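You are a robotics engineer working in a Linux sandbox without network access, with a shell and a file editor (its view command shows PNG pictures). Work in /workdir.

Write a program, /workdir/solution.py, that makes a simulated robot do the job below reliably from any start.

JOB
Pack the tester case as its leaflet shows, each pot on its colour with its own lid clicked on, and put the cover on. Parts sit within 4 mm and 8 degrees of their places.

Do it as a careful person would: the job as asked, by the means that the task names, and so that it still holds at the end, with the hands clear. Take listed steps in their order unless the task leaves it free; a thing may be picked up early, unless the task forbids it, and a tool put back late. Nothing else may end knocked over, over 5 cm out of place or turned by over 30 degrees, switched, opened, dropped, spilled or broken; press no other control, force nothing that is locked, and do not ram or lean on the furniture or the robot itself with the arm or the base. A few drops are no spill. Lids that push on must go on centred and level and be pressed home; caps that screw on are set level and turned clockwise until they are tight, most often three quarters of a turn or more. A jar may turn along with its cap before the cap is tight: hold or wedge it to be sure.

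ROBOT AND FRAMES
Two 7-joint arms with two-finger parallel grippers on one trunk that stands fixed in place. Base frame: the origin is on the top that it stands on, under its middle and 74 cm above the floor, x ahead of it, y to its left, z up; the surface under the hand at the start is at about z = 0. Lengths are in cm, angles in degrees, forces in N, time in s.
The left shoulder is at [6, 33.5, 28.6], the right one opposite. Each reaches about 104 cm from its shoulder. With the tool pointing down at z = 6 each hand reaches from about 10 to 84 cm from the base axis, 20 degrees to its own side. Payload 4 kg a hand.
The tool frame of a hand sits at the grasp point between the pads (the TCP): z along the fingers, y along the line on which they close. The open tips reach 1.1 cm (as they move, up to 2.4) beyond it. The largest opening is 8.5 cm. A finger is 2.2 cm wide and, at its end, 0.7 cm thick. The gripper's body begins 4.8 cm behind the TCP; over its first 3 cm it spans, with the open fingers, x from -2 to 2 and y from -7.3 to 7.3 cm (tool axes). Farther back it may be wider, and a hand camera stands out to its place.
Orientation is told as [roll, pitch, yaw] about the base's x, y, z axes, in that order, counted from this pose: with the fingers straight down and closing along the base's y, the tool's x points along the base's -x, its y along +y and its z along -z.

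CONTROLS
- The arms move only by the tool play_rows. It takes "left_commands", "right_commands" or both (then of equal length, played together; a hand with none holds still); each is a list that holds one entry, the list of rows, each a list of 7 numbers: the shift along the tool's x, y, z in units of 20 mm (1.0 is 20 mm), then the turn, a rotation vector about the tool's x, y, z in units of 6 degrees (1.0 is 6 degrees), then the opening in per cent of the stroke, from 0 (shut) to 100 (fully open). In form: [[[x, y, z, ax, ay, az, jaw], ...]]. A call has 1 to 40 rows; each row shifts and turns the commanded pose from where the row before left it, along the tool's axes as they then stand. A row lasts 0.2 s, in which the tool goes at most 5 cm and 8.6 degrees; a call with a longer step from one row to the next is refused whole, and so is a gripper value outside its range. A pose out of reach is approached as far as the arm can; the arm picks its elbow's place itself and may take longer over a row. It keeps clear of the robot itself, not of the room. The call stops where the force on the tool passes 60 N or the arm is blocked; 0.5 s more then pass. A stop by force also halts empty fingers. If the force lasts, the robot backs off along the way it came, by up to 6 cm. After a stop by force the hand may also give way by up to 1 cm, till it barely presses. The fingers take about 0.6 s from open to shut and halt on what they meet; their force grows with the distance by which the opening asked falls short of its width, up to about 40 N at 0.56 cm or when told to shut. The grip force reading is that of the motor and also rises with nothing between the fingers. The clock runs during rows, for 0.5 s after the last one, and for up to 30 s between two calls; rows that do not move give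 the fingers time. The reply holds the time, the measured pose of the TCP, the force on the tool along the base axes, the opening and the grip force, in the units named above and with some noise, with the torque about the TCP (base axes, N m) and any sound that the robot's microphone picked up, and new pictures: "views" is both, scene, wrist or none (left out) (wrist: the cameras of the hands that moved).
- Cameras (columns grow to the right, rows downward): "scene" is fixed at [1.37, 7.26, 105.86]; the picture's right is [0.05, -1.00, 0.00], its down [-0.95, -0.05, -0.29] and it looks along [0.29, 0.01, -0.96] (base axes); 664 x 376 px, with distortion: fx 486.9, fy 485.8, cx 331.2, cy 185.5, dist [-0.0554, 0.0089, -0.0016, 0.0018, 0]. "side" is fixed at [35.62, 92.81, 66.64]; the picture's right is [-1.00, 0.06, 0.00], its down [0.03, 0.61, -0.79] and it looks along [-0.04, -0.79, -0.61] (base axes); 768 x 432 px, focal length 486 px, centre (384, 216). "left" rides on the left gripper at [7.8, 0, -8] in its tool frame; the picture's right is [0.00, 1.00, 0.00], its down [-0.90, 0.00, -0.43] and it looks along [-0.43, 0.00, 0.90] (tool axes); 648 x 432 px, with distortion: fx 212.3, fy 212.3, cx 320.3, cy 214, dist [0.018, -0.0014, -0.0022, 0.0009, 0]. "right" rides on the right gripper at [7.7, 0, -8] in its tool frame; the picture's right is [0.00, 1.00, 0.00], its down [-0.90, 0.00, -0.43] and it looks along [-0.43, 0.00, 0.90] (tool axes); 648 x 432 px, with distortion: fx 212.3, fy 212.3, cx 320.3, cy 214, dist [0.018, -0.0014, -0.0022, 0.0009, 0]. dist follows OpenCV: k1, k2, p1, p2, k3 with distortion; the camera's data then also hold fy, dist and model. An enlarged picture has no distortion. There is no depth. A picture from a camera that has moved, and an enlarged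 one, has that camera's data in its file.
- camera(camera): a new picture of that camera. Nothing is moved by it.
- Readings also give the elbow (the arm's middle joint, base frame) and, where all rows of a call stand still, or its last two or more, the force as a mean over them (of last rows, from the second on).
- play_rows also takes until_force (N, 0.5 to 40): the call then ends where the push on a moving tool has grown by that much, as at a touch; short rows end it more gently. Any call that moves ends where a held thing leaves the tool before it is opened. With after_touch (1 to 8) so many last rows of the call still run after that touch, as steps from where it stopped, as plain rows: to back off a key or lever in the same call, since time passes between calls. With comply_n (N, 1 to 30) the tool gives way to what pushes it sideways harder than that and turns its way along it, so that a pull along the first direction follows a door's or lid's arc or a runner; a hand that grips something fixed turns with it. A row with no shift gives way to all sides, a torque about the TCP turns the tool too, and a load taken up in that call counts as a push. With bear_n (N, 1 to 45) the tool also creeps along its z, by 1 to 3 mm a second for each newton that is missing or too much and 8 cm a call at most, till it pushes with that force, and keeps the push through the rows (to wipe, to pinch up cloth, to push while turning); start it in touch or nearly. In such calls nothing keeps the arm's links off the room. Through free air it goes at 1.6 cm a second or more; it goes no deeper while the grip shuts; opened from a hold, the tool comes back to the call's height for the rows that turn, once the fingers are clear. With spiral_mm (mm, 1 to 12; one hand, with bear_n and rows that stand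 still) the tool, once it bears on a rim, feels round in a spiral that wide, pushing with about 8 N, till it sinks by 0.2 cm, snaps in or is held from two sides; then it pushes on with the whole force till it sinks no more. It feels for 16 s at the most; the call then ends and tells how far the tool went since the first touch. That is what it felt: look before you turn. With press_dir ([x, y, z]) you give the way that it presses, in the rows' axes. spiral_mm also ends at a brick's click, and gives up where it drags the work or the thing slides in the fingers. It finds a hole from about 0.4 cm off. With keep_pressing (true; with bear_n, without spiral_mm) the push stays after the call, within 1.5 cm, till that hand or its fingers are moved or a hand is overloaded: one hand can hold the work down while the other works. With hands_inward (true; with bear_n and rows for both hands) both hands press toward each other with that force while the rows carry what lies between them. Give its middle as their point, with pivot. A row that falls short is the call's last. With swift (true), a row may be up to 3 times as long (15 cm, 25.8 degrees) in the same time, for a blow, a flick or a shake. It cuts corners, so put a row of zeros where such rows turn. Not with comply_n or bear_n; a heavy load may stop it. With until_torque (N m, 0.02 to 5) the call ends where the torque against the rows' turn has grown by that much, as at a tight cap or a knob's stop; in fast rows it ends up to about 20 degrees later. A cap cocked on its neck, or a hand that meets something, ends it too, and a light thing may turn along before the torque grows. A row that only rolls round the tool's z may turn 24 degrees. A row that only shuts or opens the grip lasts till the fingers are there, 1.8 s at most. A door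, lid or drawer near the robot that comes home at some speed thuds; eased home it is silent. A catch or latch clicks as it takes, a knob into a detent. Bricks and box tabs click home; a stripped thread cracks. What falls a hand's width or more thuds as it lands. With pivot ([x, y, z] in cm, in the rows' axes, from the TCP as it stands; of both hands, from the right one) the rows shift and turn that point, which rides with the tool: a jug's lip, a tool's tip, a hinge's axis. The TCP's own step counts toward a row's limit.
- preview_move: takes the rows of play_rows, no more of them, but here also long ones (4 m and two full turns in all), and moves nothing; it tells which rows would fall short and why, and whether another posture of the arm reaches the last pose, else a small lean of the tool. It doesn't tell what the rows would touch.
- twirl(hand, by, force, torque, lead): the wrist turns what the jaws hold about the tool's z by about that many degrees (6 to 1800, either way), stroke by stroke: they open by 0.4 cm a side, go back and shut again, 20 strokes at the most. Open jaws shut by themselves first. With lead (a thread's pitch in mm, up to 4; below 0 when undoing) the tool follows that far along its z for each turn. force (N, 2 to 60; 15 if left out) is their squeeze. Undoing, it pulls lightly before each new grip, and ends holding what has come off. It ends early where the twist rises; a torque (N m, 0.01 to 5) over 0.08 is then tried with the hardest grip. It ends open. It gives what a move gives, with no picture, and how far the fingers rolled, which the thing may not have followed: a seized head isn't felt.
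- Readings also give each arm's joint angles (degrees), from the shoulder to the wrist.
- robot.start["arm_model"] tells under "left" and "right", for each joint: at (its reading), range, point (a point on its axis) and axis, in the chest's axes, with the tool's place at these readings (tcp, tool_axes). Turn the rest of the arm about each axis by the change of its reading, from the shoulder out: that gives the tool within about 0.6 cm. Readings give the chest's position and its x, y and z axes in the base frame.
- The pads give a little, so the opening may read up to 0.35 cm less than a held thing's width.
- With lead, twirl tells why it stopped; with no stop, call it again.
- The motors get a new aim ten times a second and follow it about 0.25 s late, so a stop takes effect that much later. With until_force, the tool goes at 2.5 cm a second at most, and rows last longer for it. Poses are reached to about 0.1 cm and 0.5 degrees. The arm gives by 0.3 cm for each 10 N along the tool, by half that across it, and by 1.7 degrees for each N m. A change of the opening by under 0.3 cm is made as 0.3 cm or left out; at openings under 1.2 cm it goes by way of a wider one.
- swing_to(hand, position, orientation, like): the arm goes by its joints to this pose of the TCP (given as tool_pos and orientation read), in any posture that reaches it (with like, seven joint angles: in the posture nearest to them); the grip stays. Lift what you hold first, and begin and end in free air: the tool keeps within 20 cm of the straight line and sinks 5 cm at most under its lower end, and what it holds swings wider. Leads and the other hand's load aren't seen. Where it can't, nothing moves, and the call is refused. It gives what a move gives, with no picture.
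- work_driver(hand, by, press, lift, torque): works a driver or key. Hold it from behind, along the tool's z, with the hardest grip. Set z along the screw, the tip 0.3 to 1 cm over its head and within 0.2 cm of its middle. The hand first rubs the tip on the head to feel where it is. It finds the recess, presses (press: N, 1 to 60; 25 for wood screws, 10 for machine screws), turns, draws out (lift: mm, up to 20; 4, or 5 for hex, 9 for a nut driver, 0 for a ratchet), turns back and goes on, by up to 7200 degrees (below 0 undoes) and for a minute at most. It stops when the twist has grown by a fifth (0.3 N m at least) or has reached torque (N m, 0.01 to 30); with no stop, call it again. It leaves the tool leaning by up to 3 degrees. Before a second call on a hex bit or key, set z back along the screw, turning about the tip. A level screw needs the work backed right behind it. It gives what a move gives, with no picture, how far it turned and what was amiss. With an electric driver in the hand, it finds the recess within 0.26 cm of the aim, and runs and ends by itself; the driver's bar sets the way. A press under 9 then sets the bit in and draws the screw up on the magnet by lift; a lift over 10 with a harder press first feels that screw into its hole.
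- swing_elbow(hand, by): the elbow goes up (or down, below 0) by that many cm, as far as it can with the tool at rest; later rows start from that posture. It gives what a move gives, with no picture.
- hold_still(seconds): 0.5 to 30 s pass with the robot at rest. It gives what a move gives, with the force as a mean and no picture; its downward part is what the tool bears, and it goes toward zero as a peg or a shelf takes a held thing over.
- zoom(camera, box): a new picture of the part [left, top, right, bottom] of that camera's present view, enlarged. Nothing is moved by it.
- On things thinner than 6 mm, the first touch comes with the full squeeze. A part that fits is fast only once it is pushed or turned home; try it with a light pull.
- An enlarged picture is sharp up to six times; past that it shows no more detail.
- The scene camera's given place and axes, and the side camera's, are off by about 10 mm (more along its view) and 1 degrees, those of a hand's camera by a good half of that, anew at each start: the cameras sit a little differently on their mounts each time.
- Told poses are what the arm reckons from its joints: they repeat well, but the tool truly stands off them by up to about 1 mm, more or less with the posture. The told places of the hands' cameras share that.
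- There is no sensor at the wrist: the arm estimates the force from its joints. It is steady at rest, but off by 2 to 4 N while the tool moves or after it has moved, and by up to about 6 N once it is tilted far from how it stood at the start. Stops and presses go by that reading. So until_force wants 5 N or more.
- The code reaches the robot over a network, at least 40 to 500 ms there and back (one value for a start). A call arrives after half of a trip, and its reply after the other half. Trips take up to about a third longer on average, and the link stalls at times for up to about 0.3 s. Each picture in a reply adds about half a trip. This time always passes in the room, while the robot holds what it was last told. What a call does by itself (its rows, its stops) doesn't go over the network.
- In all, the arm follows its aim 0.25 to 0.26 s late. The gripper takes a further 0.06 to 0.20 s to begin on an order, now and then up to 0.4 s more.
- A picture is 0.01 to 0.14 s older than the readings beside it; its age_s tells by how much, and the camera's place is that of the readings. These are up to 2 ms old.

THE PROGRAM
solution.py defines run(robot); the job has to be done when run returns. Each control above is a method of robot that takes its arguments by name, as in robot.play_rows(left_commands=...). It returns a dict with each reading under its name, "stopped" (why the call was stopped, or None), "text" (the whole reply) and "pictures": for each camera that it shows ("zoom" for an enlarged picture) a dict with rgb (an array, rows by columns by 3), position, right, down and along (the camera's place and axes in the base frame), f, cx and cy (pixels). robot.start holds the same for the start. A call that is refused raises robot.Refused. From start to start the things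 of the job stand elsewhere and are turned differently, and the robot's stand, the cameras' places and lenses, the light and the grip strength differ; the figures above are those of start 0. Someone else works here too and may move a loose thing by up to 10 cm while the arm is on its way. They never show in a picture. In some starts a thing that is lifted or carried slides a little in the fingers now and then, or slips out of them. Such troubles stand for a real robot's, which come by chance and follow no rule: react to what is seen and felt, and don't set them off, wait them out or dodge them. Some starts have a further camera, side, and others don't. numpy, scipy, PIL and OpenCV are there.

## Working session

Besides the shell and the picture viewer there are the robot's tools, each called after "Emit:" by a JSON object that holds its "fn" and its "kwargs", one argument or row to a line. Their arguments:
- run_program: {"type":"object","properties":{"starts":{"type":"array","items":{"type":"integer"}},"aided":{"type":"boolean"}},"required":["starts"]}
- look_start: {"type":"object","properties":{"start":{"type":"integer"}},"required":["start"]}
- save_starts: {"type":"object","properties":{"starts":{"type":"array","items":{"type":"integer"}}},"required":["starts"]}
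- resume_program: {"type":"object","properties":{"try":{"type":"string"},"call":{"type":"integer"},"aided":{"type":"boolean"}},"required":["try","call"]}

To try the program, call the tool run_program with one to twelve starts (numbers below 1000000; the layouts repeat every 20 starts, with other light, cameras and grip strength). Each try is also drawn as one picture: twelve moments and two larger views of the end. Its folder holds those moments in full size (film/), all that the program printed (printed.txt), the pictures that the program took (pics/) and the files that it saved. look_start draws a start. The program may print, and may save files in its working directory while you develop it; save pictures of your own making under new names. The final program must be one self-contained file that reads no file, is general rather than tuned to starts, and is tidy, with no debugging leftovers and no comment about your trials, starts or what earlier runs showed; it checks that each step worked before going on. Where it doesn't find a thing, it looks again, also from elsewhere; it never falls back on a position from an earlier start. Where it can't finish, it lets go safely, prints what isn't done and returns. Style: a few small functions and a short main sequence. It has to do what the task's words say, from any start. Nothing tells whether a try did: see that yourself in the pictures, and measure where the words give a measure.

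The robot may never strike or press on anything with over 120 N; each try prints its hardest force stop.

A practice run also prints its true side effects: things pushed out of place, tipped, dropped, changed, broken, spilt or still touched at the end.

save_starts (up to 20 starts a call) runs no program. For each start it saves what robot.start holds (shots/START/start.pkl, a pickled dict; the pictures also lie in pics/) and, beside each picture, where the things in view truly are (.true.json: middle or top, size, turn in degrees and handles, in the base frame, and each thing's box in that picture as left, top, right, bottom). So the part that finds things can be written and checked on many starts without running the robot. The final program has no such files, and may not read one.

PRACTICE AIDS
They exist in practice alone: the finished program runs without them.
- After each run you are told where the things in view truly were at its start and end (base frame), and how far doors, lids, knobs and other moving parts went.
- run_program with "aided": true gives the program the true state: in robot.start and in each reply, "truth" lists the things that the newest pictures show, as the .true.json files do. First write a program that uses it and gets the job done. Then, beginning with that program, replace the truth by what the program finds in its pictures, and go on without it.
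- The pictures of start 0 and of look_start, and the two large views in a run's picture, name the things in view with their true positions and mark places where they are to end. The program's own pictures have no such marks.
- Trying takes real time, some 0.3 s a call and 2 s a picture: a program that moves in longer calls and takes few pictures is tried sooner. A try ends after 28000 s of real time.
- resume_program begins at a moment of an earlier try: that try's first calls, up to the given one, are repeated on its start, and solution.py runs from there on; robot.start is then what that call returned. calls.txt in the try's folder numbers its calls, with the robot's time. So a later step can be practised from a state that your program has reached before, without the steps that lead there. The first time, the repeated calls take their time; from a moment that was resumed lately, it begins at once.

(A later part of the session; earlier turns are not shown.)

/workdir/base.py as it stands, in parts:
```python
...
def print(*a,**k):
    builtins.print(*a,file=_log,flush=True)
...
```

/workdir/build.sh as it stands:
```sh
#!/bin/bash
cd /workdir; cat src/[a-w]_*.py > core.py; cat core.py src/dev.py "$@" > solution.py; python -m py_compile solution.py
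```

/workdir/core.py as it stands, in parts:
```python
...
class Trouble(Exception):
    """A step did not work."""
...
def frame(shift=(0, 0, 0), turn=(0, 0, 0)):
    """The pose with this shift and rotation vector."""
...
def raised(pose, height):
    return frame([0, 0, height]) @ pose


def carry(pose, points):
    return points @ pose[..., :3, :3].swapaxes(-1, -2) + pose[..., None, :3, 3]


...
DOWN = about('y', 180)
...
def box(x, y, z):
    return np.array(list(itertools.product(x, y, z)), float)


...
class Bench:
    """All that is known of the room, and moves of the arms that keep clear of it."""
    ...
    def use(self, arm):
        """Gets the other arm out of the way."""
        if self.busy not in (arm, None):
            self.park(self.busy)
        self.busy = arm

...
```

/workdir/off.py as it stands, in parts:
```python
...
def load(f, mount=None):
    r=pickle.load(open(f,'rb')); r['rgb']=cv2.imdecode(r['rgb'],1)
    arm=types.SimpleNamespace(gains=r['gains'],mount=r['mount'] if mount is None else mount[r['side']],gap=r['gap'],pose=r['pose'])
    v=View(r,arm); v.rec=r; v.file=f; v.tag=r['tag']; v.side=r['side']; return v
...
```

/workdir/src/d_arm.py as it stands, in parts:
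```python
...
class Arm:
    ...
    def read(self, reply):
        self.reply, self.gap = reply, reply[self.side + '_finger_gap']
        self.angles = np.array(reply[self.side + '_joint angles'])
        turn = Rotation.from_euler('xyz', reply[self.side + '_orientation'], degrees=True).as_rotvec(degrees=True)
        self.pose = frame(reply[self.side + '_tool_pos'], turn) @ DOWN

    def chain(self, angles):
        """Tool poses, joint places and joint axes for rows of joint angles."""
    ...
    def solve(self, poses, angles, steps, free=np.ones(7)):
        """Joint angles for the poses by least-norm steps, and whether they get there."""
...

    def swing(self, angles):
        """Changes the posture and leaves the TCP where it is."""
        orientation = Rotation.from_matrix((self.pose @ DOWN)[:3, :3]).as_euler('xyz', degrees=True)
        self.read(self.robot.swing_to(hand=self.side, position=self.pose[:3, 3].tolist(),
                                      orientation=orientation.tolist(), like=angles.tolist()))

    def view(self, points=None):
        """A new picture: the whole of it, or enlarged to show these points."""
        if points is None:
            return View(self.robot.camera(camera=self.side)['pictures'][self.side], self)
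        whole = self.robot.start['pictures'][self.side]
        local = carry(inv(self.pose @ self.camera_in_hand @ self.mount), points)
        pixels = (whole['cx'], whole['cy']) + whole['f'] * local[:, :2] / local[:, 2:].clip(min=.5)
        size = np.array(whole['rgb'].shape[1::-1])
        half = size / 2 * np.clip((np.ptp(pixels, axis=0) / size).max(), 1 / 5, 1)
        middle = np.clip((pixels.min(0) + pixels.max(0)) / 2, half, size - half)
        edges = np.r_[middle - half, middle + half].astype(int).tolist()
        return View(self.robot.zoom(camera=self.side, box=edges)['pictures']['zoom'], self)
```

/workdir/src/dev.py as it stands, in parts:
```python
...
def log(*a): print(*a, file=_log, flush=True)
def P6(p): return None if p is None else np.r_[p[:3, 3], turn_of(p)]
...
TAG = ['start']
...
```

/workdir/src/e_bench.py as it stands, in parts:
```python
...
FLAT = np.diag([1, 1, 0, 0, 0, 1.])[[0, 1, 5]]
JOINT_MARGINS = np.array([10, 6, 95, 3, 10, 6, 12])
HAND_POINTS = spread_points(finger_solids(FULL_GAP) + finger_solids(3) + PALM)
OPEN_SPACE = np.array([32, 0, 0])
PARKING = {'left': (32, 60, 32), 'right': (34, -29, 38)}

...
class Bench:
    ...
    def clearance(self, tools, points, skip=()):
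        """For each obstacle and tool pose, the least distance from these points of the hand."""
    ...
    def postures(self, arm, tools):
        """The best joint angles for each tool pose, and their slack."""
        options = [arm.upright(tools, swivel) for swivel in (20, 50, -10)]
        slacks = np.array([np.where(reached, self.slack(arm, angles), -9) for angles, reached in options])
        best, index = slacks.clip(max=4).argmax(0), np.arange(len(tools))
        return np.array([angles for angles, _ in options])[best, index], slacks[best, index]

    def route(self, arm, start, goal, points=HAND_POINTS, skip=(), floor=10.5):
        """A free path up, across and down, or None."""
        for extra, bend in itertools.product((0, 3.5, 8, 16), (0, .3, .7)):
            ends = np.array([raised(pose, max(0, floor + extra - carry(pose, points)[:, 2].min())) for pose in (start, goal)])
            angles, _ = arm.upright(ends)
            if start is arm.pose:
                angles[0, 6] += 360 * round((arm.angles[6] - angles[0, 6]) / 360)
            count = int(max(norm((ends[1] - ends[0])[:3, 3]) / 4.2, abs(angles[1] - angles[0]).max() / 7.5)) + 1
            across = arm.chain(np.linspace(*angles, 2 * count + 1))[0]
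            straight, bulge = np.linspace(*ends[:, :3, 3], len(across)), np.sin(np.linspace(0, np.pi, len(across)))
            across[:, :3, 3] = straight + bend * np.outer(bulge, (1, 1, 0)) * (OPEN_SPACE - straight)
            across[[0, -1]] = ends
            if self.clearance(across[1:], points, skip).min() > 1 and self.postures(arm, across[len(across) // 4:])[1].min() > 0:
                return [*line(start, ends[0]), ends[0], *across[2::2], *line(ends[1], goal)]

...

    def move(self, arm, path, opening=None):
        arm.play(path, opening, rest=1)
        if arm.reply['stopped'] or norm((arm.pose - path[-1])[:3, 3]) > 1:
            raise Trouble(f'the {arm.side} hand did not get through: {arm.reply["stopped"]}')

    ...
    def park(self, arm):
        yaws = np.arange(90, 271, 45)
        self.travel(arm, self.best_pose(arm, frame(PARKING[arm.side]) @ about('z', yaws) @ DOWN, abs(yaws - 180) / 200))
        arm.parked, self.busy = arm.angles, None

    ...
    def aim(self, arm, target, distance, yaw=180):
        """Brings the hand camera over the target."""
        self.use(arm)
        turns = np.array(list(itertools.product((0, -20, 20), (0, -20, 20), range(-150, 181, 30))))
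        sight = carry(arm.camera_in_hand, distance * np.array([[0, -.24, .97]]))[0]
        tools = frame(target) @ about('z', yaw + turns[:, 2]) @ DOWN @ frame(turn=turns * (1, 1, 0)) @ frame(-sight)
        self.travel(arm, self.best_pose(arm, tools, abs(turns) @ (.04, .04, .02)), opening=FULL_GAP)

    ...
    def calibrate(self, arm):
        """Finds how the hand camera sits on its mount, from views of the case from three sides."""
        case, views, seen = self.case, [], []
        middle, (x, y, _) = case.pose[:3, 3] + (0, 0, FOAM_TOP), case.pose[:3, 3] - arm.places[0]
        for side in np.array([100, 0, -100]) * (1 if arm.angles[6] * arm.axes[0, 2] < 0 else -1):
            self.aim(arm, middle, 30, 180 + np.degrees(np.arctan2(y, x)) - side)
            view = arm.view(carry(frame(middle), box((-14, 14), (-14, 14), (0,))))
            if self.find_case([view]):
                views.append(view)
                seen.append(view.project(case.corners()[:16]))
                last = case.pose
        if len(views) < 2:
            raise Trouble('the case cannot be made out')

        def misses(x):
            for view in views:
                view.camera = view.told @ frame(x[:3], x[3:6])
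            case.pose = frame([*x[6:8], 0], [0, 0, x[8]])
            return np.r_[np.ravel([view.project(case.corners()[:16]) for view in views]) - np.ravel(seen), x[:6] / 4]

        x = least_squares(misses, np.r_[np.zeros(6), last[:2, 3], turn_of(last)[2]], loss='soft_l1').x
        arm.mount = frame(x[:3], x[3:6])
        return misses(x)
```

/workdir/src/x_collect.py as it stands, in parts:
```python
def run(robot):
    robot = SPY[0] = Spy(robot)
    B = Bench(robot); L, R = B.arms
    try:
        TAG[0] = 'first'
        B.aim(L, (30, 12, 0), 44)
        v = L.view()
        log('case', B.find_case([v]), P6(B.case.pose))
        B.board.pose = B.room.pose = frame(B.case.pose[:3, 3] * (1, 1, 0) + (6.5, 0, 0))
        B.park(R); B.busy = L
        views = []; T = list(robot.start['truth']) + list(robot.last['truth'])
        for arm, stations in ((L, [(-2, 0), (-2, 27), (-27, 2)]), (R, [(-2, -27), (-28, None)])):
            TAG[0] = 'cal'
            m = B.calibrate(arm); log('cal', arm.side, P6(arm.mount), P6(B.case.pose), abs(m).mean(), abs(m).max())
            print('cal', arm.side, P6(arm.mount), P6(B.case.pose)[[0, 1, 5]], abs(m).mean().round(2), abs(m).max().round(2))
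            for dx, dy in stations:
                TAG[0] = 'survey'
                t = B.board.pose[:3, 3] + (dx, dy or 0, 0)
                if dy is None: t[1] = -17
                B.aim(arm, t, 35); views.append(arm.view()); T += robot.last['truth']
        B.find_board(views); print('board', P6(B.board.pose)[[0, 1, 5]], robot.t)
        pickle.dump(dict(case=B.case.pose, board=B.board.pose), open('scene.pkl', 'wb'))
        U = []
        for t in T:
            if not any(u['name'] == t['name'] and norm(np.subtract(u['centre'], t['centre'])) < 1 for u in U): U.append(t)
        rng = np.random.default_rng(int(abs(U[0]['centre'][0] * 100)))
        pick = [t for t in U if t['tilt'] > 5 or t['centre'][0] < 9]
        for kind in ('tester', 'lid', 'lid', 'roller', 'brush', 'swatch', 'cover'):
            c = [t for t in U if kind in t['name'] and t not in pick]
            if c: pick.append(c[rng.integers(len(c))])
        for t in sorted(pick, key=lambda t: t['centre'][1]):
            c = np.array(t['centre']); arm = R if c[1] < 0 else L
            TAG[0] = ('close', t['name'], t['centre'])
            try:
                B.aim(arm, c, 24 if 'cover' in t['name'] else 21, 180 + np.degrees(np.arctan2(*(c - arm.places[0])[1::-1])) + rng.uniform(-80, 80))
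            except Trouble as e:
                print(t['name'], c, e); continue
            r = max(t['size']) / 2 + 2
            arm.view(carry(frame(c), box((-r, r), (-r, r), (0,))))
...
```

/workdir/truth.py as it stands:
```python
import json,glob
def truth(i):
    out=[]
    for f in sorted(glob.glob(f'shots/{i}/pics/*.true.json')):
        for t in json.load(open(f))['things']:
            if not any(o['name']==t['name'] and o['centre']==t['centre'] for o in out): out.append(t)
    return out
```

View /workdir/tmp/a.png

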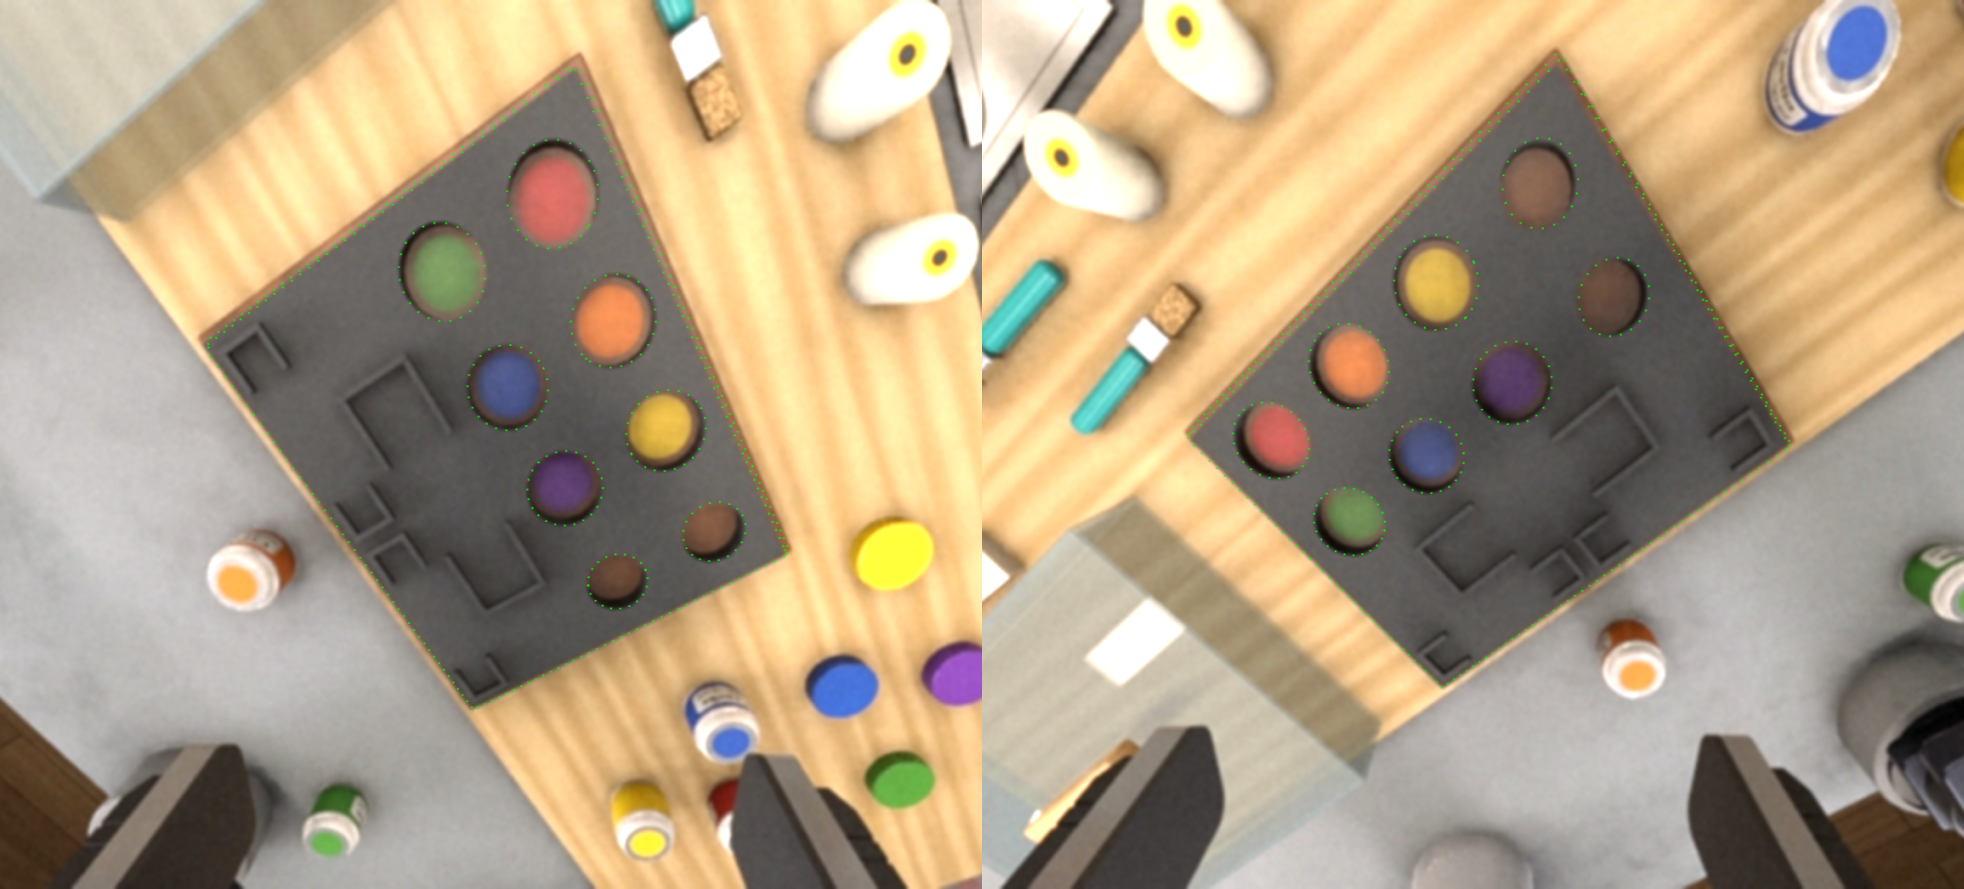

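```bash
cd /workdir && cat runs/009_start5/log.txt | cut -c1-260; tail -22 runs/009_start4/log.txt | cut -c1-260; tail -14 runs/009_start6/log.txt | cut -c1-250; python - <<'E'
import pickle,numpy as np
for i in range(20):
    s=pickle.load(open(f'shots/{i}/start.pkl','rb'))
    print(i,s['left_tool_pos'],s['left_joint angles'],s['right_tool_pos'],s['right_joint angles'])
print(s['arm_model']['right']['range'],s['arm_model']['left']['range'])
E
```

```text
  view 0 start f=212
  view 1 start f=212
  [1] 6.9 play_ l n=30  [31.05, 12.01, 35.18] [0.3, -0.1, 179.9] q [20, 3, -20, 96, 1, 82, -40] F [0.8, 0.0, 1.5] gap 8.53   
  view 2 first f=212
case True [31.21 15.59 -0.25 -0.17 -1.46  0.44]
  [3] 8.9 play_ r n=6  [42.51, -31.89, 28.46] [-0.2, 0.1, 22.7] q [-124, -41, -80, 99, -40, 90, -110] F [0.2, -0.9, -0.4] gap 8.53   
  [4] 13.6 swing r n=0  [37.13, -32.81, 43.0] [3.7, -24.3, 23.5] q [-39, -14, -14, 100, -24, 80, -129] F [0.3, -0.2, 0.3] gap 8.53 stopped (right hand): the arm was blocked (forearm on something outside); the commanded pose is now the measured one  [  43.   12
Traceback (most recent call last):
  File "solution.py", line 729, in run
    B.park(R); B.busy = L
    ~~~~~~^^^
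  File "solution.py", line 623, in park
    self.travel(arm, self.best_pose(arm, frame(PARKING[arm.side]) @ about('z', yaws) @ DOWN, abs(yaws - 180) / 200))
    ~~~~~~~~~~~^^^^^^^^^^^^^^^^^^^^^^^^^^^^^^^^^^^^^^^^^^^^^^^^^^^^^^^^^^^^^^^^^^^^^^^^^^^^^^^^^^^^^^^^^^^^^^^^^^^^^
  File "solution.py", line 604, in travel
    raise Trouble('the arm has no posture for the way')
<run_path>.Trouble: the arm has no posture for the way

  [23] 63.5 play_ r n=35  [35.38, -7.4, 25.98] [-0.1, 0.1, -154.3] q [-1, 24, -59, 98, 22, 70, -38] F [-0.8, -1.1, -0.4] gap 8.51   
  [24] 67.8 swing r n=0  [35.42, -7.37, 26.01] [0.1, 0.1, -154.2] q [55, 14, 18, 100, -4, 67, -10] F [0.6, 0.2, 0.6] gap 8.51   [ 57.  14.  20. 100.  -5.  67.  -9.]
  [25] 70.0 play_ r n=8  [35.7, -11.58, 26.24] [-0.1, 0.0, 179.9] q [54, 11, 22, 104, -4, 66, -30] F [0.8, -0.5, 0.6] gap 8.51   
  view 12 survey f=212
  [27] 72.7 play_ r n=9  [18.79, -17.0, 24.99] [0.0, -20.2, 179.8] q [52, 2, 19, 120, -12, 76, -29] F [0.5, 1.4, 1.1] gap 8.51   
  view 13 survey f=212
  [29] 77.6 play_ r n=19  [49.72, -24.9, 14.05] [0.0, 0.0, -88.2] q [21, 29, 15, 102, -10, 50, 90] F [-1.6, -0.5, 0.9] gap 8.51   
  view 14 ('close', 'orange lid', [49.6, -21.6, 1.5]) f=1060
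  [31] 81.4 play_ r n=14  [16.99, -12.96, 14.75] [0.2, -20.0, -92.7] q [77, 18, 10, 124, 5, 57, 17] F [1.0, -1.6, -1.2] gap 8.51   
  view 15 ('close', 'purple tester', [17.0, -13.9, 1.8]) f=1061
  [33] 88.3 play_ r n=30  [44.81, -10.17, 14.11] [0.0, -0.2, 126.5] q [60, 35, 45, 101, -29, 56, -56] F [-1.7, 0.6, 1.2] gap 8.51   
  view 16 ('close', 'red lid', [46.8, -13.0, 1.5]) f=784
  [35] 94.9 play_ r n=28  [30.49, -6.35, 15.51] [0.3, -0.1, -129.0] q [62, 19, 18, 116, -8, 46, 12] F [0.6, 0.8, 1.9] gap 8.51   
  view 17 ('close', 'blue tester', [32.7, -3.7, 2.9]) f=759
  [37] 97.3 play_ r n=8  [32.66, -20.6, 29.51] [-0.2, -0.1, -161.2] q [54, -1, 29, 110, 0, 71, -6] F [0.2, -0.3, 1.2] gap 8.51   
  [38] 100.0 swing r n=0  [32.68, -20.61, 29.54] [-0.1, -0.1, -161.1] q [54, -1, 29, 110, 1, 71, -6] F [0.6, 0.1, 1.0] gap 8.51   [ 14.  -0. -10. 109.  -0.  71.  -6.]
  [39] 101.3 play_ r n=3  [32.68, -20.61, 29.54] [-0.1, -0.1, -161.1] q [54, -1, 29, 110, 1, 71, -6] F [0.6, 0.0, 0.9] gap 8.51   
  [40] 103.9 swing r n=0  [32.68, -20.61, 29.54] [-0.1, -0.1, -161.1] q [54, -1, 29, 110, 0, 71, -6] F [0.6, 0.0, 1.2] gap 8.51   [ 14.  -0. -10. 109.  -0.  71.  -6.]
  [41] 105.2 play_ r n=3  [32.68, -20.61, 29.54] [-0.1, -0.1, -161.1] q [54, -1, 29, 110, 1, 71, -6] F [0.5, 0.1, 1.0] gap 8.51   
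  [42] 107.8 swing r n=0  [32.68, -20.61, 29.54] [-0.1, -0.1, -161.1] q [54, -1, 29, 110, 1, 71, -6] F [0.7, 0.2, 1.0] gap 8.51   [ 14.  -0. -10. 109.  -0.  71.  -6.]
  [43] 109.0 play_ r n=3  [32.68, -20.61, 29.54] [-0.1, -0.1, -161.1] q [54, -1, 29, 110, 1, 71, -6] F [0.8, 0.0, 1.1] gap 8.51   
  [44] 111.6 swing r n=0  [32.68, -20.61, 29.54] [-0.1, -0.1, -161.1] q [54, -1, 29, 110, 1, 71, -6] F [0.5, 0.1, 0.9] gap 8.51   [ 14.  -0. -10. 109.  -0.  71.  -6.]
  [30] 81.1 play_ r n=3  [19.1, -16.99, 24.96] [0.1, -19.8, 179.7] q [-4, 4, -40, 118, -9, 75, -33] F [1.1, 2.1, 1.7] gap 8.51   
  [31] 86.1 swing r n=0  [19.14, -16.97, 24.9] [0.1, -19.9, 179.8] q [70, 2, 38, 120, -12, 76, -27] F [2.8, 0.3, 1.3] gap 8.51   [ 82.   2.  50. 121. -12.  76. -27.]
  [32] 88.2 play_ r n=7  [25.81, -31.1, 14.85] [0.0, -20.0, -167.7] q [42, 19, 43, 128, -9, 58, 20] F [-0.6, 0.8, -0.1] gap 8.51   
  view 14 ('close', 'red tester', [24.9, -31.3, 1.8]) f=1022
  [34] 92.5 play_ r n=15  [31.13, -23.02, 14.12] [-0.2, 0.1, 125.0] q [69, 15, 58, 133, -20, 40, -52] F [-1.3, 0.7, 0.2] gap 8.51   
  view 15 ('close', 'red lid', [33.1, -25.9, 1.5]) f=784
  [36] 99.8 play_ r n=30  [19.14, -17.66, 15.45] [-0.2, -20.0, -88.1] q [82, 14, 22, 130, 6, 55, 28] F [1.2, 0.3, 0.8] gap 8.51   
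  view 16 ('close', 'purple tester', [19.1, -18.7, 2.4]) f=1060
  [38] 105.9 play_ r n=24  [23.74, -17.67, 15.46] [-0.1, 0.1, 166.6] q [76, 4, 38, 137, -4, 40, -48] F [0.1, 2.8, -2.1] gap 8.51   
  view 17 ('close', 'yellow tester', [27.2, -18.5, 2.9]) f=884
  [40] 111.4 play_ r n=21  [49.69, -13.09, 14.04] [-0.2, -0.2, -82.8] q [34, 33, 15, 94, -10, 54, 82] F [-0.3, 2.2, -0.1] gap 8.51   
  view 18 ('close', 'orange lid', [49.2, -9.6, 1.5]) f=978
  [42] 115.1 play_ r n=12  [19.06, -6.59, 15.09] [0.0, -0.1, -90.4] q [73, 12, 11, 127, -3, 41, 30] F [1.3, 0.6, 0.0] gap 8.51   
  view 19 ('close', 'green tester', [19.1, -3.1, 2.5]) f=1060
0 [43.65, 14.42, 32.04] [4.0, 18.0, -30.5, 85.1, 9.2, 79.3, 145.0] [41.25, -20.31, 31.15] [-17.4, 14.5, -46.9, 93.9, 10.8, 76.2, 148.9]
1 [37.0, 7.06, 33.97] [-2.5, 23.1, -62.8, 84.5, 20.5, 84.7, 119.8] [47.62, -34.51, 35.19] [42.4, 21.5, 66.0, 83.2, -19.6, 87.8, -157.2]
2 [36.84, 7.46, 35.19] [26.9, 13.0, -16.2, 84.0, 3.5, 83.6, 136.9] [54.68, -41.37, 26.23] [20.9, 33.4, 53.0, 80.6, -26.6, 79.0, -147.5]
3 [45.67, 5.19, 27.11] [22.6, 27.2, -19.6, 79.4, 9.1, 75.0, 137.4] [52.59, -40.23, 28.31] [26.7, 31.3, 59.8, 82.6, -27.1, 81.4, -146.6]
4 [42.35, 17.97, 28.17] [-6.7, 17.1, -38.1, 95.1, 11.0, 71.6, 146.3] [40.07, -22.49, 28.1] [-15.6, 11.7, -39.0, 101.3, 7.8, 69.7, 154.7]
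5 [43.33, 15.38, 30.72] [-1.7, 18.7, -37.1, 88.1, 11.5, 77.2, 143.4] [43.72, -32.29, 27.07] [-127.6, -47.1, -77.3, 98.8, -45.8, 93.1, -127.2]
6 [44.5, 11.61, 31.86] [3.5, 22.4, -38.0, 81.4, 13.8, 80.9, 138.4] [54.16, -34.35, 28.41] [30.4, 30.8, 54.0, 80.4, -24.8, 81.0, -156.6]
7 [44.78, 10.43, 30.91] [8.3, 22.8, -32.7, 81.3, 12.4, 79.3, 138.8] [41.52, -19.72, 29.73] [-15.7, 15.9, -46.3, 95.1, 11.8, 74.2, 147.5]
8 [57.54, 8.17, 27.51] [10.7, 41.9, -34.4, 57.2, 22.3, 86.4, 140.8] [45.88, -29.16, 28.4] [-25.8, 18.9, -42.0, 93.4, 13.1, 72.7, 161.4]
9 [42.63, 17.18, 28.18] [-3.6, 17.5, -35.5, 94.1, 10.6, 71.9, 146.0] [42.7, -17.12, 30.21] [-9.9, 18.5, -44.9, 91.1, 13.3, 75.9, 143.2]
10 [36.85, 7.67, 33.42] [26.9, 13.1, -15.8, 87.1, 3.6, 80.3, 137.0] [48.49, -39.71, 25.14] [27.2, 24.9, 53.1, 94.6, -21.0, 71.2, -149.7]
11 [45.95, 2.45, 36.19] [27.4, 27.8, -18.4, 61.4, 8.5, 91.9, 136.6] [37.59, -26.4, 32.57] [-108.9, -42.2, -66.3, 99.4, -38.5, 98.3, -136.9]
12 [43.13, 15.84, 26.09] [0.2, 19.6, -33.1, 95.1, 11.3, 68.7, 144.1] [42.39, -17.81, 35.13] [-12.0, 16.2, -46.5, 84.5, 11.9, 84.2, 145.4]
13 [43.59, 14.57, 29.02] [-0.7, 20.2, -37.1, 89.4, 12.3, 74.6, 142.2] [40.17, -22.32, 35.32] [-19.4, 9.6, -43.4, 90.2, 6.7, 82.7, 155.6]
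14 [45.74, 4.61, 26.87] [23.1, 27.8, -19.8, 79.0, 9.4, 74.9, 136.7] [43.25, -45.45, 35.09] [23.9, 14.4, 55.8, 87.4, -11.9, 84.4, -147.9]
15 [45.1, -8.78, 30.91] [51.2, 37.8, 10.3, 52.2, -6.3, 90.5, 136.9] [45.88, -51.65, 25.42] [1.6, 23.0, 38.6, 92.0, -14.9, 70.3, -139.9]
16 [53.92, 6.59, 34.82] [19.2, 35.4, -21.6, 51.7, 12.4, 94.8, 143.8] [43.98, -31.88, 26.89] [-127.7, -48.6, -76.5, 98.6, -47.0, 94.2, -126.8]
17 [43.56, 14.79, 35.63] [0.0, 17.8, -36.3, 79.7, 10.5, 85.8, 144.2] [49.24, -33.93, 29.76] [43.7, 28.8, 71.3, 88.6, -27.4, 82.3, -150.8]
18 [53.51, -9.49, 26.53] [37.2, 51.3, -16.1, 35.4, 12.6, 94.2, 133.5] [41.14, -50.37, 29.87] [3.7, 13.6, 38.3, 95.1, -8.7, 74.2, -143.8]
19 [44.66, 10.93, 28.24] [9.0, 23.0, -30.4, 85.6, 11.9, 74.6, 139.5] [54.11, -31.73, 26.84] [39.7, 36.9, 68.5, 82.7, -34.3, 83.2, -151.3]
[[-175.0, 175.0], [-126.0, 126.0], [-175.0, 175.0], [2.0, 145.0], [-175.0, 175.0], [-117.0, 117.0], [-175.0, 175.0]] [[-175.0, 175.0], [-126.0, 126.0], [-175.0, 175.0], [2.0, 145.0], [-175.0, 175.0], [-117.0, 117.0], [-175.0, 175.0]]
```

```bash
cd /workdir && grep -h -B1 -A1 "swing" runs/008_start0/log.txt runs/009_start{1,8,11,15,18}/log.txt | grep -v view | cut -c1-175 | head -60; grep -i -m3 swing runs/009_start11/calls.txt | cut -c1-400
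```

```text
  [23] 74.5 play_ r n=37  [36.29, -8.31, 26.03] [0.2, 0.3, -162.8] q [-1, 23, -56, 98, 20, 70, -43] F [2.1, -1.8, -1.1] gap 8.51   
  [24] 79.0 swing r n=0  [36.26, -8.29, 25.98] [0.5, 0.4, -162.7] q [53, 14, 17, 100, -4, 66, -18] F [-0.1, -1.6, -2.4] gap 8.51   [ 55.  14.  20. 100.  -5.  67. -17.]
  [25] 81.2 play_ r n=6  [36.66, -11.07, 26.3] [-0.3, -0.2, -179.9] q [52, 12, 20, 102, -5, 67, -30] F [1.6, -1.0, -2.9] gap 8.51   
--
  [3] 11.5 play_ r n=21  [36.03, -24.45, 37.39] [0.1, 0.1, 140.9] q [59, -2, 42, 96, 1, 86, -56] F [-0.1, 0.7, -1.5] gap 8.53   
  [4] 14.8 swing r n=0  [36.06, -24.45, 37.36] [0.2, 0.2, 140.8] q [42, -1, 26, 95, 1, 86, -55] F [0.4, 0.0, -1.3] gap 8.53   [  6.   0. -10.  94.   0.  86. -55.]
  [5] 15.9 play_ r n=3  [35.28, -26.21, 37.67] [-0.2, -0.1, 156.7] q [41, -3, 27, 96, 1, 86, -38] F [0.8, -0.9, -1.5] gap 8.53   
  [6] 18.4 swing r n=0  [35.28, -26.17, 37.67] [-0.1, -0.1, 156.6] q [11, -2, -1, 96, 0, 86, -36] F [0.6, -0.7, -2.1] gap 8.53   [  2.  -2. -10.  95.  -0.  86. -35.]
  [7] 19.9 play_ r n=5  [34.03, -29.06, 38.0] [-0.2, -0.1, -179.9] q [10, -4, 2, 97, 0, 87, -8] F [0.9, 0.6, -2.5] gap 8.53   
--
  [32] 78.8 play_ r n=12  [35.2, -27.09, 17.11] [-5.6, -2.8, -132.4] q [-13, 16, -26, 119, 5, 52, 32] F [0.9, 1.0, -0.7] gap 8.53   
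  [33] 81.7 swing r n=0  [35.19, -27.13, 17.12] [-5.6, -2.7, -132.4] q [25, 14, 20, 120, -9, 53, 48] F [0.7, -0.8, -2.0] gap 8.53   [ 25.  14.  20. 120.  -9.  53.  48.]
  [34] 83.4 play_ r n=6  [42.03, -31.57, 13.77] [-0.1, 0.1, -110.5] q [14, 21, 16, 117, -8, 43, 76] F [0.1, -0.6, -1.5] gap 8.53   
--
  [40] 98.3 play_ r n=15  [26.7, -15.66, 28.64] [0.0, -0.2, -142.3] q [68, -4, 27, 114, 2, 70, -5] F [0.3, 0.5, -2.0] gap 8.53   
  [41] 100.9 swing r n=0  [26.69, -15.63, 28.63] [0.0, -0.2, -142.2] q [35, -3, -4, 114, 0, 70, -2] F [0.3, -0.3, -2.0] gap 8.53   [ 29.  -3. -10. 113.  -1.  70.  -1.]
  [42] 103.6 play_ r n=10  [33.95, -29.07, 37.98] [0.0, 0.1, 179.8] q [20, -5, 11, 98, 1, 87, -9] F [-0.5, -1.0, -1.9] gap 8.53   
--
  [21] 64.0 play_ r n=14  [32.63, 9.5, 24.63] [0.0, 0.3, -42.0] q [22, 52, -80, 78, 50, 90, 42] F [2.4, -1.5, 0.9] gap 8.52   
  [22] 69.3 swing r n=0  [32.62, 9.46, 24.63] [-0.1, 0.3, -41.9] q [68, 29, 16, 80, -8, 72, 87] F [1.5, 1.5, 1.9] gap 8.52   [ 70.  29.  20.  80. -10.  72.  89.]
  [23] 71.2 play_ r n=5  [33.15, 9.65, 24.66] [0.2, -0.3, -20.8] q [64, 29, 11, 79, -5, 72, 106] F [0.2, -1.4, 2.9] gap 8.52   
--
  [16] 46.8 play_ l n=20  [29.54, 48.99, 31.46] [-0.1, 0.0, 179.9] q [39, -11, 64, 109, 10, 76, 22] F [-0.8, 0.2, 1.1] gap 8.51   
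  [17] 50.1 swing l n=0  [29.56, 49.04, 31.45] [0.0, 0.0, 179.9] q [-10, -4, 24, 108, 1, 75, 33] F [-0.1, 0.0, 0.8] gap 8.51   [-13.  -3.  20. 108.   1.  75.  33.]
  [18] 52.1 play_ l n=6  [32.01, 59.95, 32.05] [0.0, 0.0, 179.9] q [-23, 10, 28, 94, -4, 77, 52] F [-0.3, 0.1, -0.8] gap 8.51   
--
  [39] 116.9 play_ l n=9  [37.93, 38.71, 24.42] [0.0, -0.1, 141.8] q [110, -50, 72, 113, 47, 88, -10] F [-2.5, -0.3, 0.9] gap 8.51   
  [40] 122.5 swing l n=0  [37.92, 38.74, 24.37] [-0.2, -0.1, 141.5] q [10, 6, 22, 113, -2, 61, 52] F [-1.6, -0.1, 1.4] gap 8.51   [  8.   6.  20. 112.  -2.  62.  52.]
  [41] 125.5 play_ l n=10  [45.7, 10.21, 14.08] [-0.1, 0.1, 91.2] q [30, 30, 0, 99, 0, 51, 60] F [-2.1, 1.8, 0.1] gap 8.51   
--
  [17] 50.7 play_ l n=23  [30.77, 54.11, 31.53] [0.1, -0.1, 179.8] q [29, 5, 77, 104, -5, 76, 49] F [-0.1, -0.1, -0.9] gap 8.52   
  [18] 54.0 swing l n=0  [30.78, 54.13, 31.5] [0.1, -0.1, 179.8] q [-12, 3, 30, 103, -1, 75, 43] F [-1.4, -0.4, -1.2] gap 8.52   [-22.   3.  20. 102.  -1.  75.  42.]
  [19] 55.5 play_ l n=4  [31.96, 60.03, 32.03] [0.1, -0.1, 179.9] q [-19, 10, 33, 94, -6, 77, 53] F [-0.9, -1.0, -0.3] gap 8.52   
--
  [38] 102.0 play_ r n=6  [-1.27, -17.75, 14.82] [-4.7, -11.5, -36.8] q [55, 26, -79, 135, 27, 56, -12] F [1.3, -2.0, 2.6] gap 8.52   
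  [39] 105.9 swing r n=0  [-1.25, -17.72, 14.87] [-4.5, -11.7, -36.8] q [104, 7, -14, 136, 3, 49, 22] F [-0.4, -0.2, 0.7] gap 8.52   [107.   7. -10. 137.   3.  49.  23.]
  [40] 108.0 play_ r n=7  [2.17, -12.23, 14.45] [-0.2, 0.3, -18.6] q [90, 4, -10, 140, 0, 37, 61] F [0.7, -1.0, 0.3] gap 8.52   
17 50.1 s swing_to
```

```bash
cd /workdir && python - <<'E'
import re
s=open('src/e_bench.py').read()
a=s.index('    def route(self'); b=s.index('    def move(self')
s=s[:a]+'''    def swing_is_free(self, arm, first, last, load, floor):
        angles = np.linspace(first, last, 4 + int(abs(last - first).max() / 5))
        tools, slack = arm.chain(angles)[0], self.slack(arm, angles)
        stray = tools[:, :3, 3] - np.linspace(*tools[[0, -1], :3, 3], len(tools))
        return (slack.min() >= min(0, slack[0] - .3) and norm(stray, axis=1).max() < 17 and stray[:, 2].min() > -4
                and carry(tools, load)[..., 2].min() > floor - 1 and self.clearance(tools[1:], load).min() > 1)

    def route(self, arm, start, goal, load=HAND_POINTS, floor=11):
        """Postures that lead from above the start posture to above the goal posture by free swings, or None."""
        tools = arm.chain(np.array([start, goal]))[0]
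        for bend, extra in itertools.product((0, .01, .4, .8), (0, 3.5, 8, 16)):
            tops = np.array([raised(tool, max(0, floor + extra - carry(tool, load)[:, 2].min())) for tool in tools])
            stops, reached = arm.solve(tops, np.array([start, goal]), 5)
            if bend:
                via, middle = arm.chain(stops.mean(0)[None])[0], tops[:, :3, 3].mean(0)
                via[0, :3, 3] = middle + bend * (OPEN_SPACE - middle) * (1, 1, 0) + (0, 0, extra / 2)
                (angles,), (slack,) = self.postures(arm, via)
                stops, reached = np.insert(stops, 1, angles, 0), reached & (slack > 0)
            if reached.all() and all(self.swing_is_free(arm, *leg, load, floor) for leg in zip(stops, stops[1:])):
                return stops

    def travel(self, arm, goal, opening=None, **load):
        """Lifts the hand, swings it across and lowers it to the goal."""
        stops = self.route(arm, arm.angles, self.postures(arm, goal[None])[0][0], **load)
        if stops is None:
            raise Trouble(f'the {arm.side} hand has no free way')
        lift = (arm.chain(np.array([arm.angles, stops[0]]))[0][:, 2, 3]) @ (-1, 1)
        if lift > .2:
            self.move(arm, [raised(arm.pose, lift)])
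        for angles in stops[1:]:
            arm.swing(angles)
        self.move(arm, [goal], opening)

'''+s[b:]
s=s.replace("JOINT_MARGINS = np.array([10, 6, 95, 3, 10, 6, 12])","JOINT_MARGINS = np.array([10, 6, 10, 3, 10, 6, 12])")
s=s.replace("PARKING = {'left': (32, 60, 32), 'right': (34, -29, 38)}","PARKING = {'left': (2, 50, 30), 'right': (8, -44, 30)}")
s=s.replace("frame(PARKING[arm.side]) @ about","self.board.pose @ frame(PARKING[arm.side]) @ about")
s=s.replace('''        for side in np.array([100, 0, -100]) * (1 if arm.angles[6] * arm.axes[0, 2] < 0 else -1):
            self.aim(arm, middle, 30, 180 + np.degrees(np.arctan2(y, x)) - side)
''','''        for side, aside, distance in ((100, 8, 30), (35, 0, 21), (-35, -8, 30), (-100, 0, 21))[::int(-np.sign(arm.angles[6] * arm.axes[0, 2] + .001))]:
            self.aim(arm, middle + (0, aside, 0), distance, 180 + np.degrees(np.arctan2(y, x)) - side)
''')
s=s.replace('''        slacks = np.array([np.where(reached, self.slack(arm, angles), -9) for angles, reached in options])
        best, index = slacks.clip(max=4).argmax(0), np.arange(len(tools))
''','''        slacks = np.array([np.where(reached, self.slack(arm, angles), -9) for angles, reached in options])
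        ease = slacks.clip(max=4) - [2 * (abs(angles[:, 1]) < 4) for angles, _ in options] * (slacks < 0)
        best, index = slacks.clip(max=4).argmax(0), np.arange(len(tools))
''').replace('''        ease = slacks.clip(max=4) - [2 * (abs(angles[:, 1]) < 4) for angles, _ in options] * (slacks < 0)
''','')
open('src/e_bench.py','w').write(s)
s=open('src/d_arm.py').read()
a=s.index('    def swing(self'); b=s.index('    def view(self')
s=s[:a]+'''    def swing(self, angles):
        """Goes by the joints to this posture."""
        pose = self.chain(angles[None])[0][0]
        orientation = Rotation.from_matrix((pose @ DOWN)[:3, :3]).as_euler('xyz', degrees=True)
        try:
            self.read(self.robot.swing_to(hand=self.side, position=pose[:3, 3].tolist(),
                                          orientation=orientation.tolist(), like=angles.tolist()))
        except self.robot.Refused as refusal:
            raise Trouble(refusal)
        if self.reply['stopped']:
            raise Trouble(self.reply['stopped'])

'''+s[b:]
open('src/d_arm.py','w').write(s)
E
cat > fake.py <<'E'
# kinematic stand-in for the robot: no pictures
from off import *
class Fake:
    Refused=RuntimeError
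    def __init__(s,i):
        s.start=pickle.load(open(f'shots/{i}/start.pkl','rb')); s.r=dict(s.start); s.t=0; s.verbose=False; s.swings=0
    def set(s,arm,q):
        T=arm.chain(q[None])[0][0]
        s.r=dict(s.r,stopped=None); h=arm.side
        s.r[h+'_joint angles']=q; s.r[h+'_tool_pos']=T[:3,3]; s.r[h+'_orientation']=Rotation.from_matrix((T@DOWN)[:3,:3]).as_euler('xyz',degrees=True)
        if s.verbose: print('   ',h,T[:3,3],s.r[h+'_orientation'],q.round())
        return s.r
    def swing_to(s,hand,position,orientation,like):
        arm=s.B.arms[hand=='right']; s.swings+=1; s.t+=2.5+abs(like-arm.angles).max()/35; return s.set(arm,np.array(like))
    def play_rows(s,left_commands=None,right_commands=None,**k):
        arm=s.B.arms[left_commands is None]; q=arm.angles[None]; T=arm.pose
        for r in (left_commands or right_commands)[0]:
            T=T@frame(np.array(r[:3])*2,np.array(r[3:6])*6); q=arm.solve(T[None],q,3)[0]; s.t+=.2
        s.t+=.7
        return s.set(arm,q[0])
CASEY={}
E
./build.sh src/x_collect.py; python - <<'E'
import pickle,glob,numpy as np
from truth import truth
for d in ['runs/008_start0']+sorted(glob.glob('runs/009_start*')):
    try: s=pickle.load(open(d+'/scene.pkl','rb')); print(d,s['case'][:2,3],s['board'][:2,3])
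    except Exception as e: pass
import json
for i in range(20):
    s=pickle.load(open(f'shots/{i}/start.pkl','rb'))
    T=truth(i); print(i,[ (t['name'][:6],t['centre'][:2]) for t in T if 'cover' in t['name']], s['pictures']['scene']['position'], s['pictures'].get('side',{}).get('position'))
E
```

```text
runs/008_start0 [31.75421742 15.36818768] [36.85098715 15.58230825]
runs/009_start1 [31.74182954 15.25435931] [37.46764504 14.68293412]
runs/009_start11 [26.73970618 10.29251971] [32.07150775 10.1661288 ]
runs/009_start15 [31.73135385 -4.68310117] [36.59213911 -4.70098773]
runs/009_start18 [26.75991694  0.41520853] [31.995474    0.46054959]
runs/009_start4 [31.66895602 15.36107084] [36.87522878 15.41734421]
runs/009_start6 [31.85013498 15.23194797] [37.05814068 16.32739327]
runs/009_start8 [31.75613382 10.32733578] [36.62464669 10.2596947 ]
0 [('case c', [27.5, 45.0])] [  1.37   7.26 105.86] [35.62 92.81 66.64]
1 [('case c', [27.9, 50.0])] [ -4.14  12.33 113.67] [ -8.18 104.56  46.31]
2 [('case c', [24.8, 46.2])] [ -6.44  -4.27 114.46] [20.11 97.47 66.75]
3 [('case c', [27.7, 41.0])] [  2.97  -0.18 113.01] [ 16.28 117.29  93.65]
4 [('case c', [26.8, 52.5])] [  6.23  -4.3  110.08] [ 40.   118.85 100.5 ]
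5 [('case c', [28.2, 48.4])] [ -2.11  26.93 106.87] [62.42 91.81 63.31]
6 [('case c', [31.7, 44.3])] [  7.44  -5.62 113.26] [46.73 94.12 67.34]
7 [('case c', [28.3, 46.7])] [ -5.12   9.51 109.52] [50.24 93.27 74.07]
8 [('case c', [31.7, 39.3])] [-3.13 53.5  91.53] [ 50.66 143.23 115.55]
9 [('case c', [30.6, 45.5])] [ -1.34  -1.44 108.46] [ 31.01 107.8  112.19]
10 [('case c', [29.1, 38.7])] [ 47.49  -1.21 145.52] [ 1.94 91.83 36.76]
11 [('case c', [26.7, 39.3])] [-11.42  28.79 105.57] [39.24 74.33 83.34]
12 [('case c', [28.9, 45.5])] [ -2.29  -4.9  106.76] [38.93 85.06 81.45]
13 [('case c', [31.7, 44.3])] [  3.66 -10.75 109.33] [30.09 87.31 78.7 ]
14 [('case c', [28.9, 42.2])] [ -8.93  -7.15 110.86] [50.51 83.62 74.84]
15 [('case c', [27.2, 33.1])] [  5.45  -8.73 112.64] [50.05 79.27 65.92]
16 [('case c', [27.8, 37.4])] [-9.48  0.69 78.9 ] [45.02 71.61 84.95]
17 [('case c', [27.2, 47.3])] [ -3.69  -0.72 108.42] [38.32 75.59 93.04]
18 [('case c', [26.9, 35.9])] [ -9.16  17.3  108.44] [-46.62 119.9  118.83]
19 [('case c', [31.5, 49.0])] [-12.96  33.73 113.77] [ 54.95 110.89 107.4 ]
```

```bash
cd /workdir && cat > t_route.py <<'E'
from fake import *
import time
for i in range(20):
    F=Fake(i); B=F.B=Bench(F); L,R=B.arms
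    cy={15:-4.7,18:.3,11:10.3,8:10.3,16:10.3}.get(i,15.3); cx={11:26.7,18:26.7}.get(i,31.7)
    t0=time.time()
    try:
        st='first';B.aim(L,(30,12,0),44)
        B.case.pose=frame([cx,cy,0]); B.board.pose=B.room.pose=frame([cx+5.2,cy,0])
        for arm,stations in ((R, [(-2, -27), (-28, None)]),(L, [(-2, 0), (-2, 27), (-27, 2)])):
            middle,(x,y,_)=B.case.pose[:3,3]+(0,0,3.3),B.case.pose[:3,3]-arm.places[0]
            for side, aside, distance in ((100, 8, 30), (35, 0, 21), (-35, -8, 30), (-100, 0, 21))[::int(-np.sign(arm.angles[6] * arm.axes[0, 2] + .001))]:
                st=arm.side,side; B.aim(arm, middle + (0, aside, 0), distance, 180 + np.degrees(np.arctan2(y, x)) - side)
            for dx,dy in stations:
                t = B.board.pose[:3, 3] + (dx, dy or 0, 0)
                if dy is None: t[1] = -17
                st=arm.side,dx,dy;B.aim(arm, t, 35)
        B.use(R)
        print(i,'ok',round(F.t),F.swings,round(time.time()-t0,1),L.parked.round(),R.parked.round())
    except Trouble as e: print(i,st,e,L.angles,R.angles)
E
python t_route.py
```

```text
0 ok 99 17 1.7 [-31.  22.  20.  82.  -7.  78.  51.] [22. 12. 20. 94. -4. 74. -1.]
1 ok 99 17 1.8 [-31.  22.  20.  82.  -7.  78.  51.] [22. 12. 20. 94. -4. 74. -1.]
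2 ('right', 100) the right hand has no free way [-31.17  21.79  20.    81.57  -7.46  77.95  51.42] [  20.9   33.4   53.    80.6  -26.6   79.  -147.5]
3 ('right', 100) the right hand has no free way [-31.18  21.79  20.    81.53  -7.46  77.98  51.44] [  26.7   31.3   59.8   82.6  -27.1   81.4 -146.6]
4 ok 99 17 1.6 [-31.  22.  20.  81.  -7.  78.  51.] [22. 12. 20. 94. -4. 74. -1.]
5 ok 108 18 1.8 [-31.  22.  20.  82.  -7.  78.  51.] [22. 12. 20. 94. -4. 74. -1.]
6 ok 100 17 1.7 [-31.  22.  20.  82.  -7.  78.  51.] [22. 12. 20. 94. -4. 74. -1.]
7 ok 98 17 1.7 [-31.  22.  20.  82.  -7.  78.  51.] [22. 12. 20. 94. -4. 74. -1.]
8 ok 101 18 1.7 [-25.  17.  20.  88.  -6.  76.  46.] [15. 12. 20. 95. -4. 74.  6.]
9 ok 98 17 1.5 [-31.  22.  20.  82.  -7.  78.  51.] [22. 12. 20. 94. -4. 74. -1.]
10 ('right', 100) the right hand has no free way [-31.19  21.76  20.    81.52  -7.45  78.02  51.44] [  27.2   24.9   53.1   94.6  -21.    71.2 -149.7]
11 ok 120 20 1.9 [-29.  12.  20.  95.  -4.  74.  49.] [ 17.   5.  20. 103.  -2.  72.   4.]
12 ok 98 17 1.8 [-31.  22.  20.  82.  -7.  78.  51.] [22. 12. 20. 94. -4. 74. -1.]
13 ok 99 17 1.6 [-31.  22.  20.  82.  -7.  78.  51.] [22. 12. 20. 94. -4. 74. -1.]
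14 ('right', 100) the right hand has no free way [-31.22  21.8   20.    81.52  -7.47  77.98  51.45] [  23.9   14.4   55.8   87.4  -11.9   84.4 -147.9]
15 ok 98 17 1.5 [ -3.   7.  20. 101.  -2.  73.  24.] [-7. 16. 20. 90. -6. 75. 28.]
16 ok 113 20 1.9 [-25.  17.  20.  88.  -6.  76.  46.] [15. 12. 20. 95. -4. 74.  6.]
17 ok 100 17 1.9 [-31.  22.  20.  81.  -7.  78.  51.] [22. 12. 20. 94. -4. 74. -1.]
18 ok 112 19 1.9 [-13.   4.  20. 104.  -1.  72.  34.] [ -0.   7.  20. 100.  -3.  73.  21.]
19 ok 100 17 1.8 [-31.  22.  20.  82.  -7.  78.  51.] [22. 12. 20. 94. -4. 74. -1.]
```

```bash
cd /workdir && python - <<'E'
s=open('src/e_bench.py').read()
s=s.replace('''        return (slack.min() >= min(0, slack[0] - .3) and norm(stray, axis=1).max() < 17 and stray[:, 2].min() > -4
                and carry(tools, load)[..., 2].min() > floor - 1 and self.clearance(tools[1:], load).min() > 1)
''','''        gaps = self.clearance(tools, load).min(0)
        return (slack.min() >= min(0, slack[0] - .3) and gaps.min() >= min(1, gaps[0] - .2) and stray[:, 2].min() > -4
                and norm(stray, axis=1).max() < 17 and carry(tools, load)[..., 2].min() > floor - 1)
''')
open('src/e_bench.py','w').write(s)
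s=open('src/x_collect.py').read()
s=s.replace("B.case.pose[:3, 3] * (1, 1, 0) + (6.5, 0, 0))","B.case.pose[:3, 3] * (1, 1, 0) + (5.2, 0, 0))")
s=s.replace("        B.park(R); B.busy = L\n","")
s=s.replace("((L, [(-2, 0), (-2, 27), (-27, 2)]), (R, [(-2, -27), (-28, None)]))","((R, [(-2, -27), (-28, None)]), (L, [(-27, 2), (-2, 0), (-2, 27)]))")
s=s.replace("        U = []\n","""        TAG[0] = 'slots'
        rng = np.random.default_rng(int(abs(T[0]['centre'][0] * 100)))
        for at in ((-5, 6, 3.3), (-5, -6, 3.3)):
            c = carry(B.case.pose, np.array([at]))[0]
            B.aim(L, c, 19, rng.uniform(30, 270)); L.view(carry(frame(c), box((-6.5, 6.5), (-6.5, 6.5), (0,))))
        U = []
""")
s=s.replace("sorted(pick, key=lambda t: t['centre'][1])","sorted(pick, key=lambda t: -t['centre'][1])")
s=s.replace("            print('cal', arm.side, P6(arm.mount), P6(B.case.pose)[[0, 1, 5]], abs(m).mean().round(2), abs(m).max().round(2))\n","")
s=s.replace("print('board'","log('board'")
open('src/x_collect.py','w').write(s)
E
./build.sh src/x_collect.py
```

```text
(no output)
```

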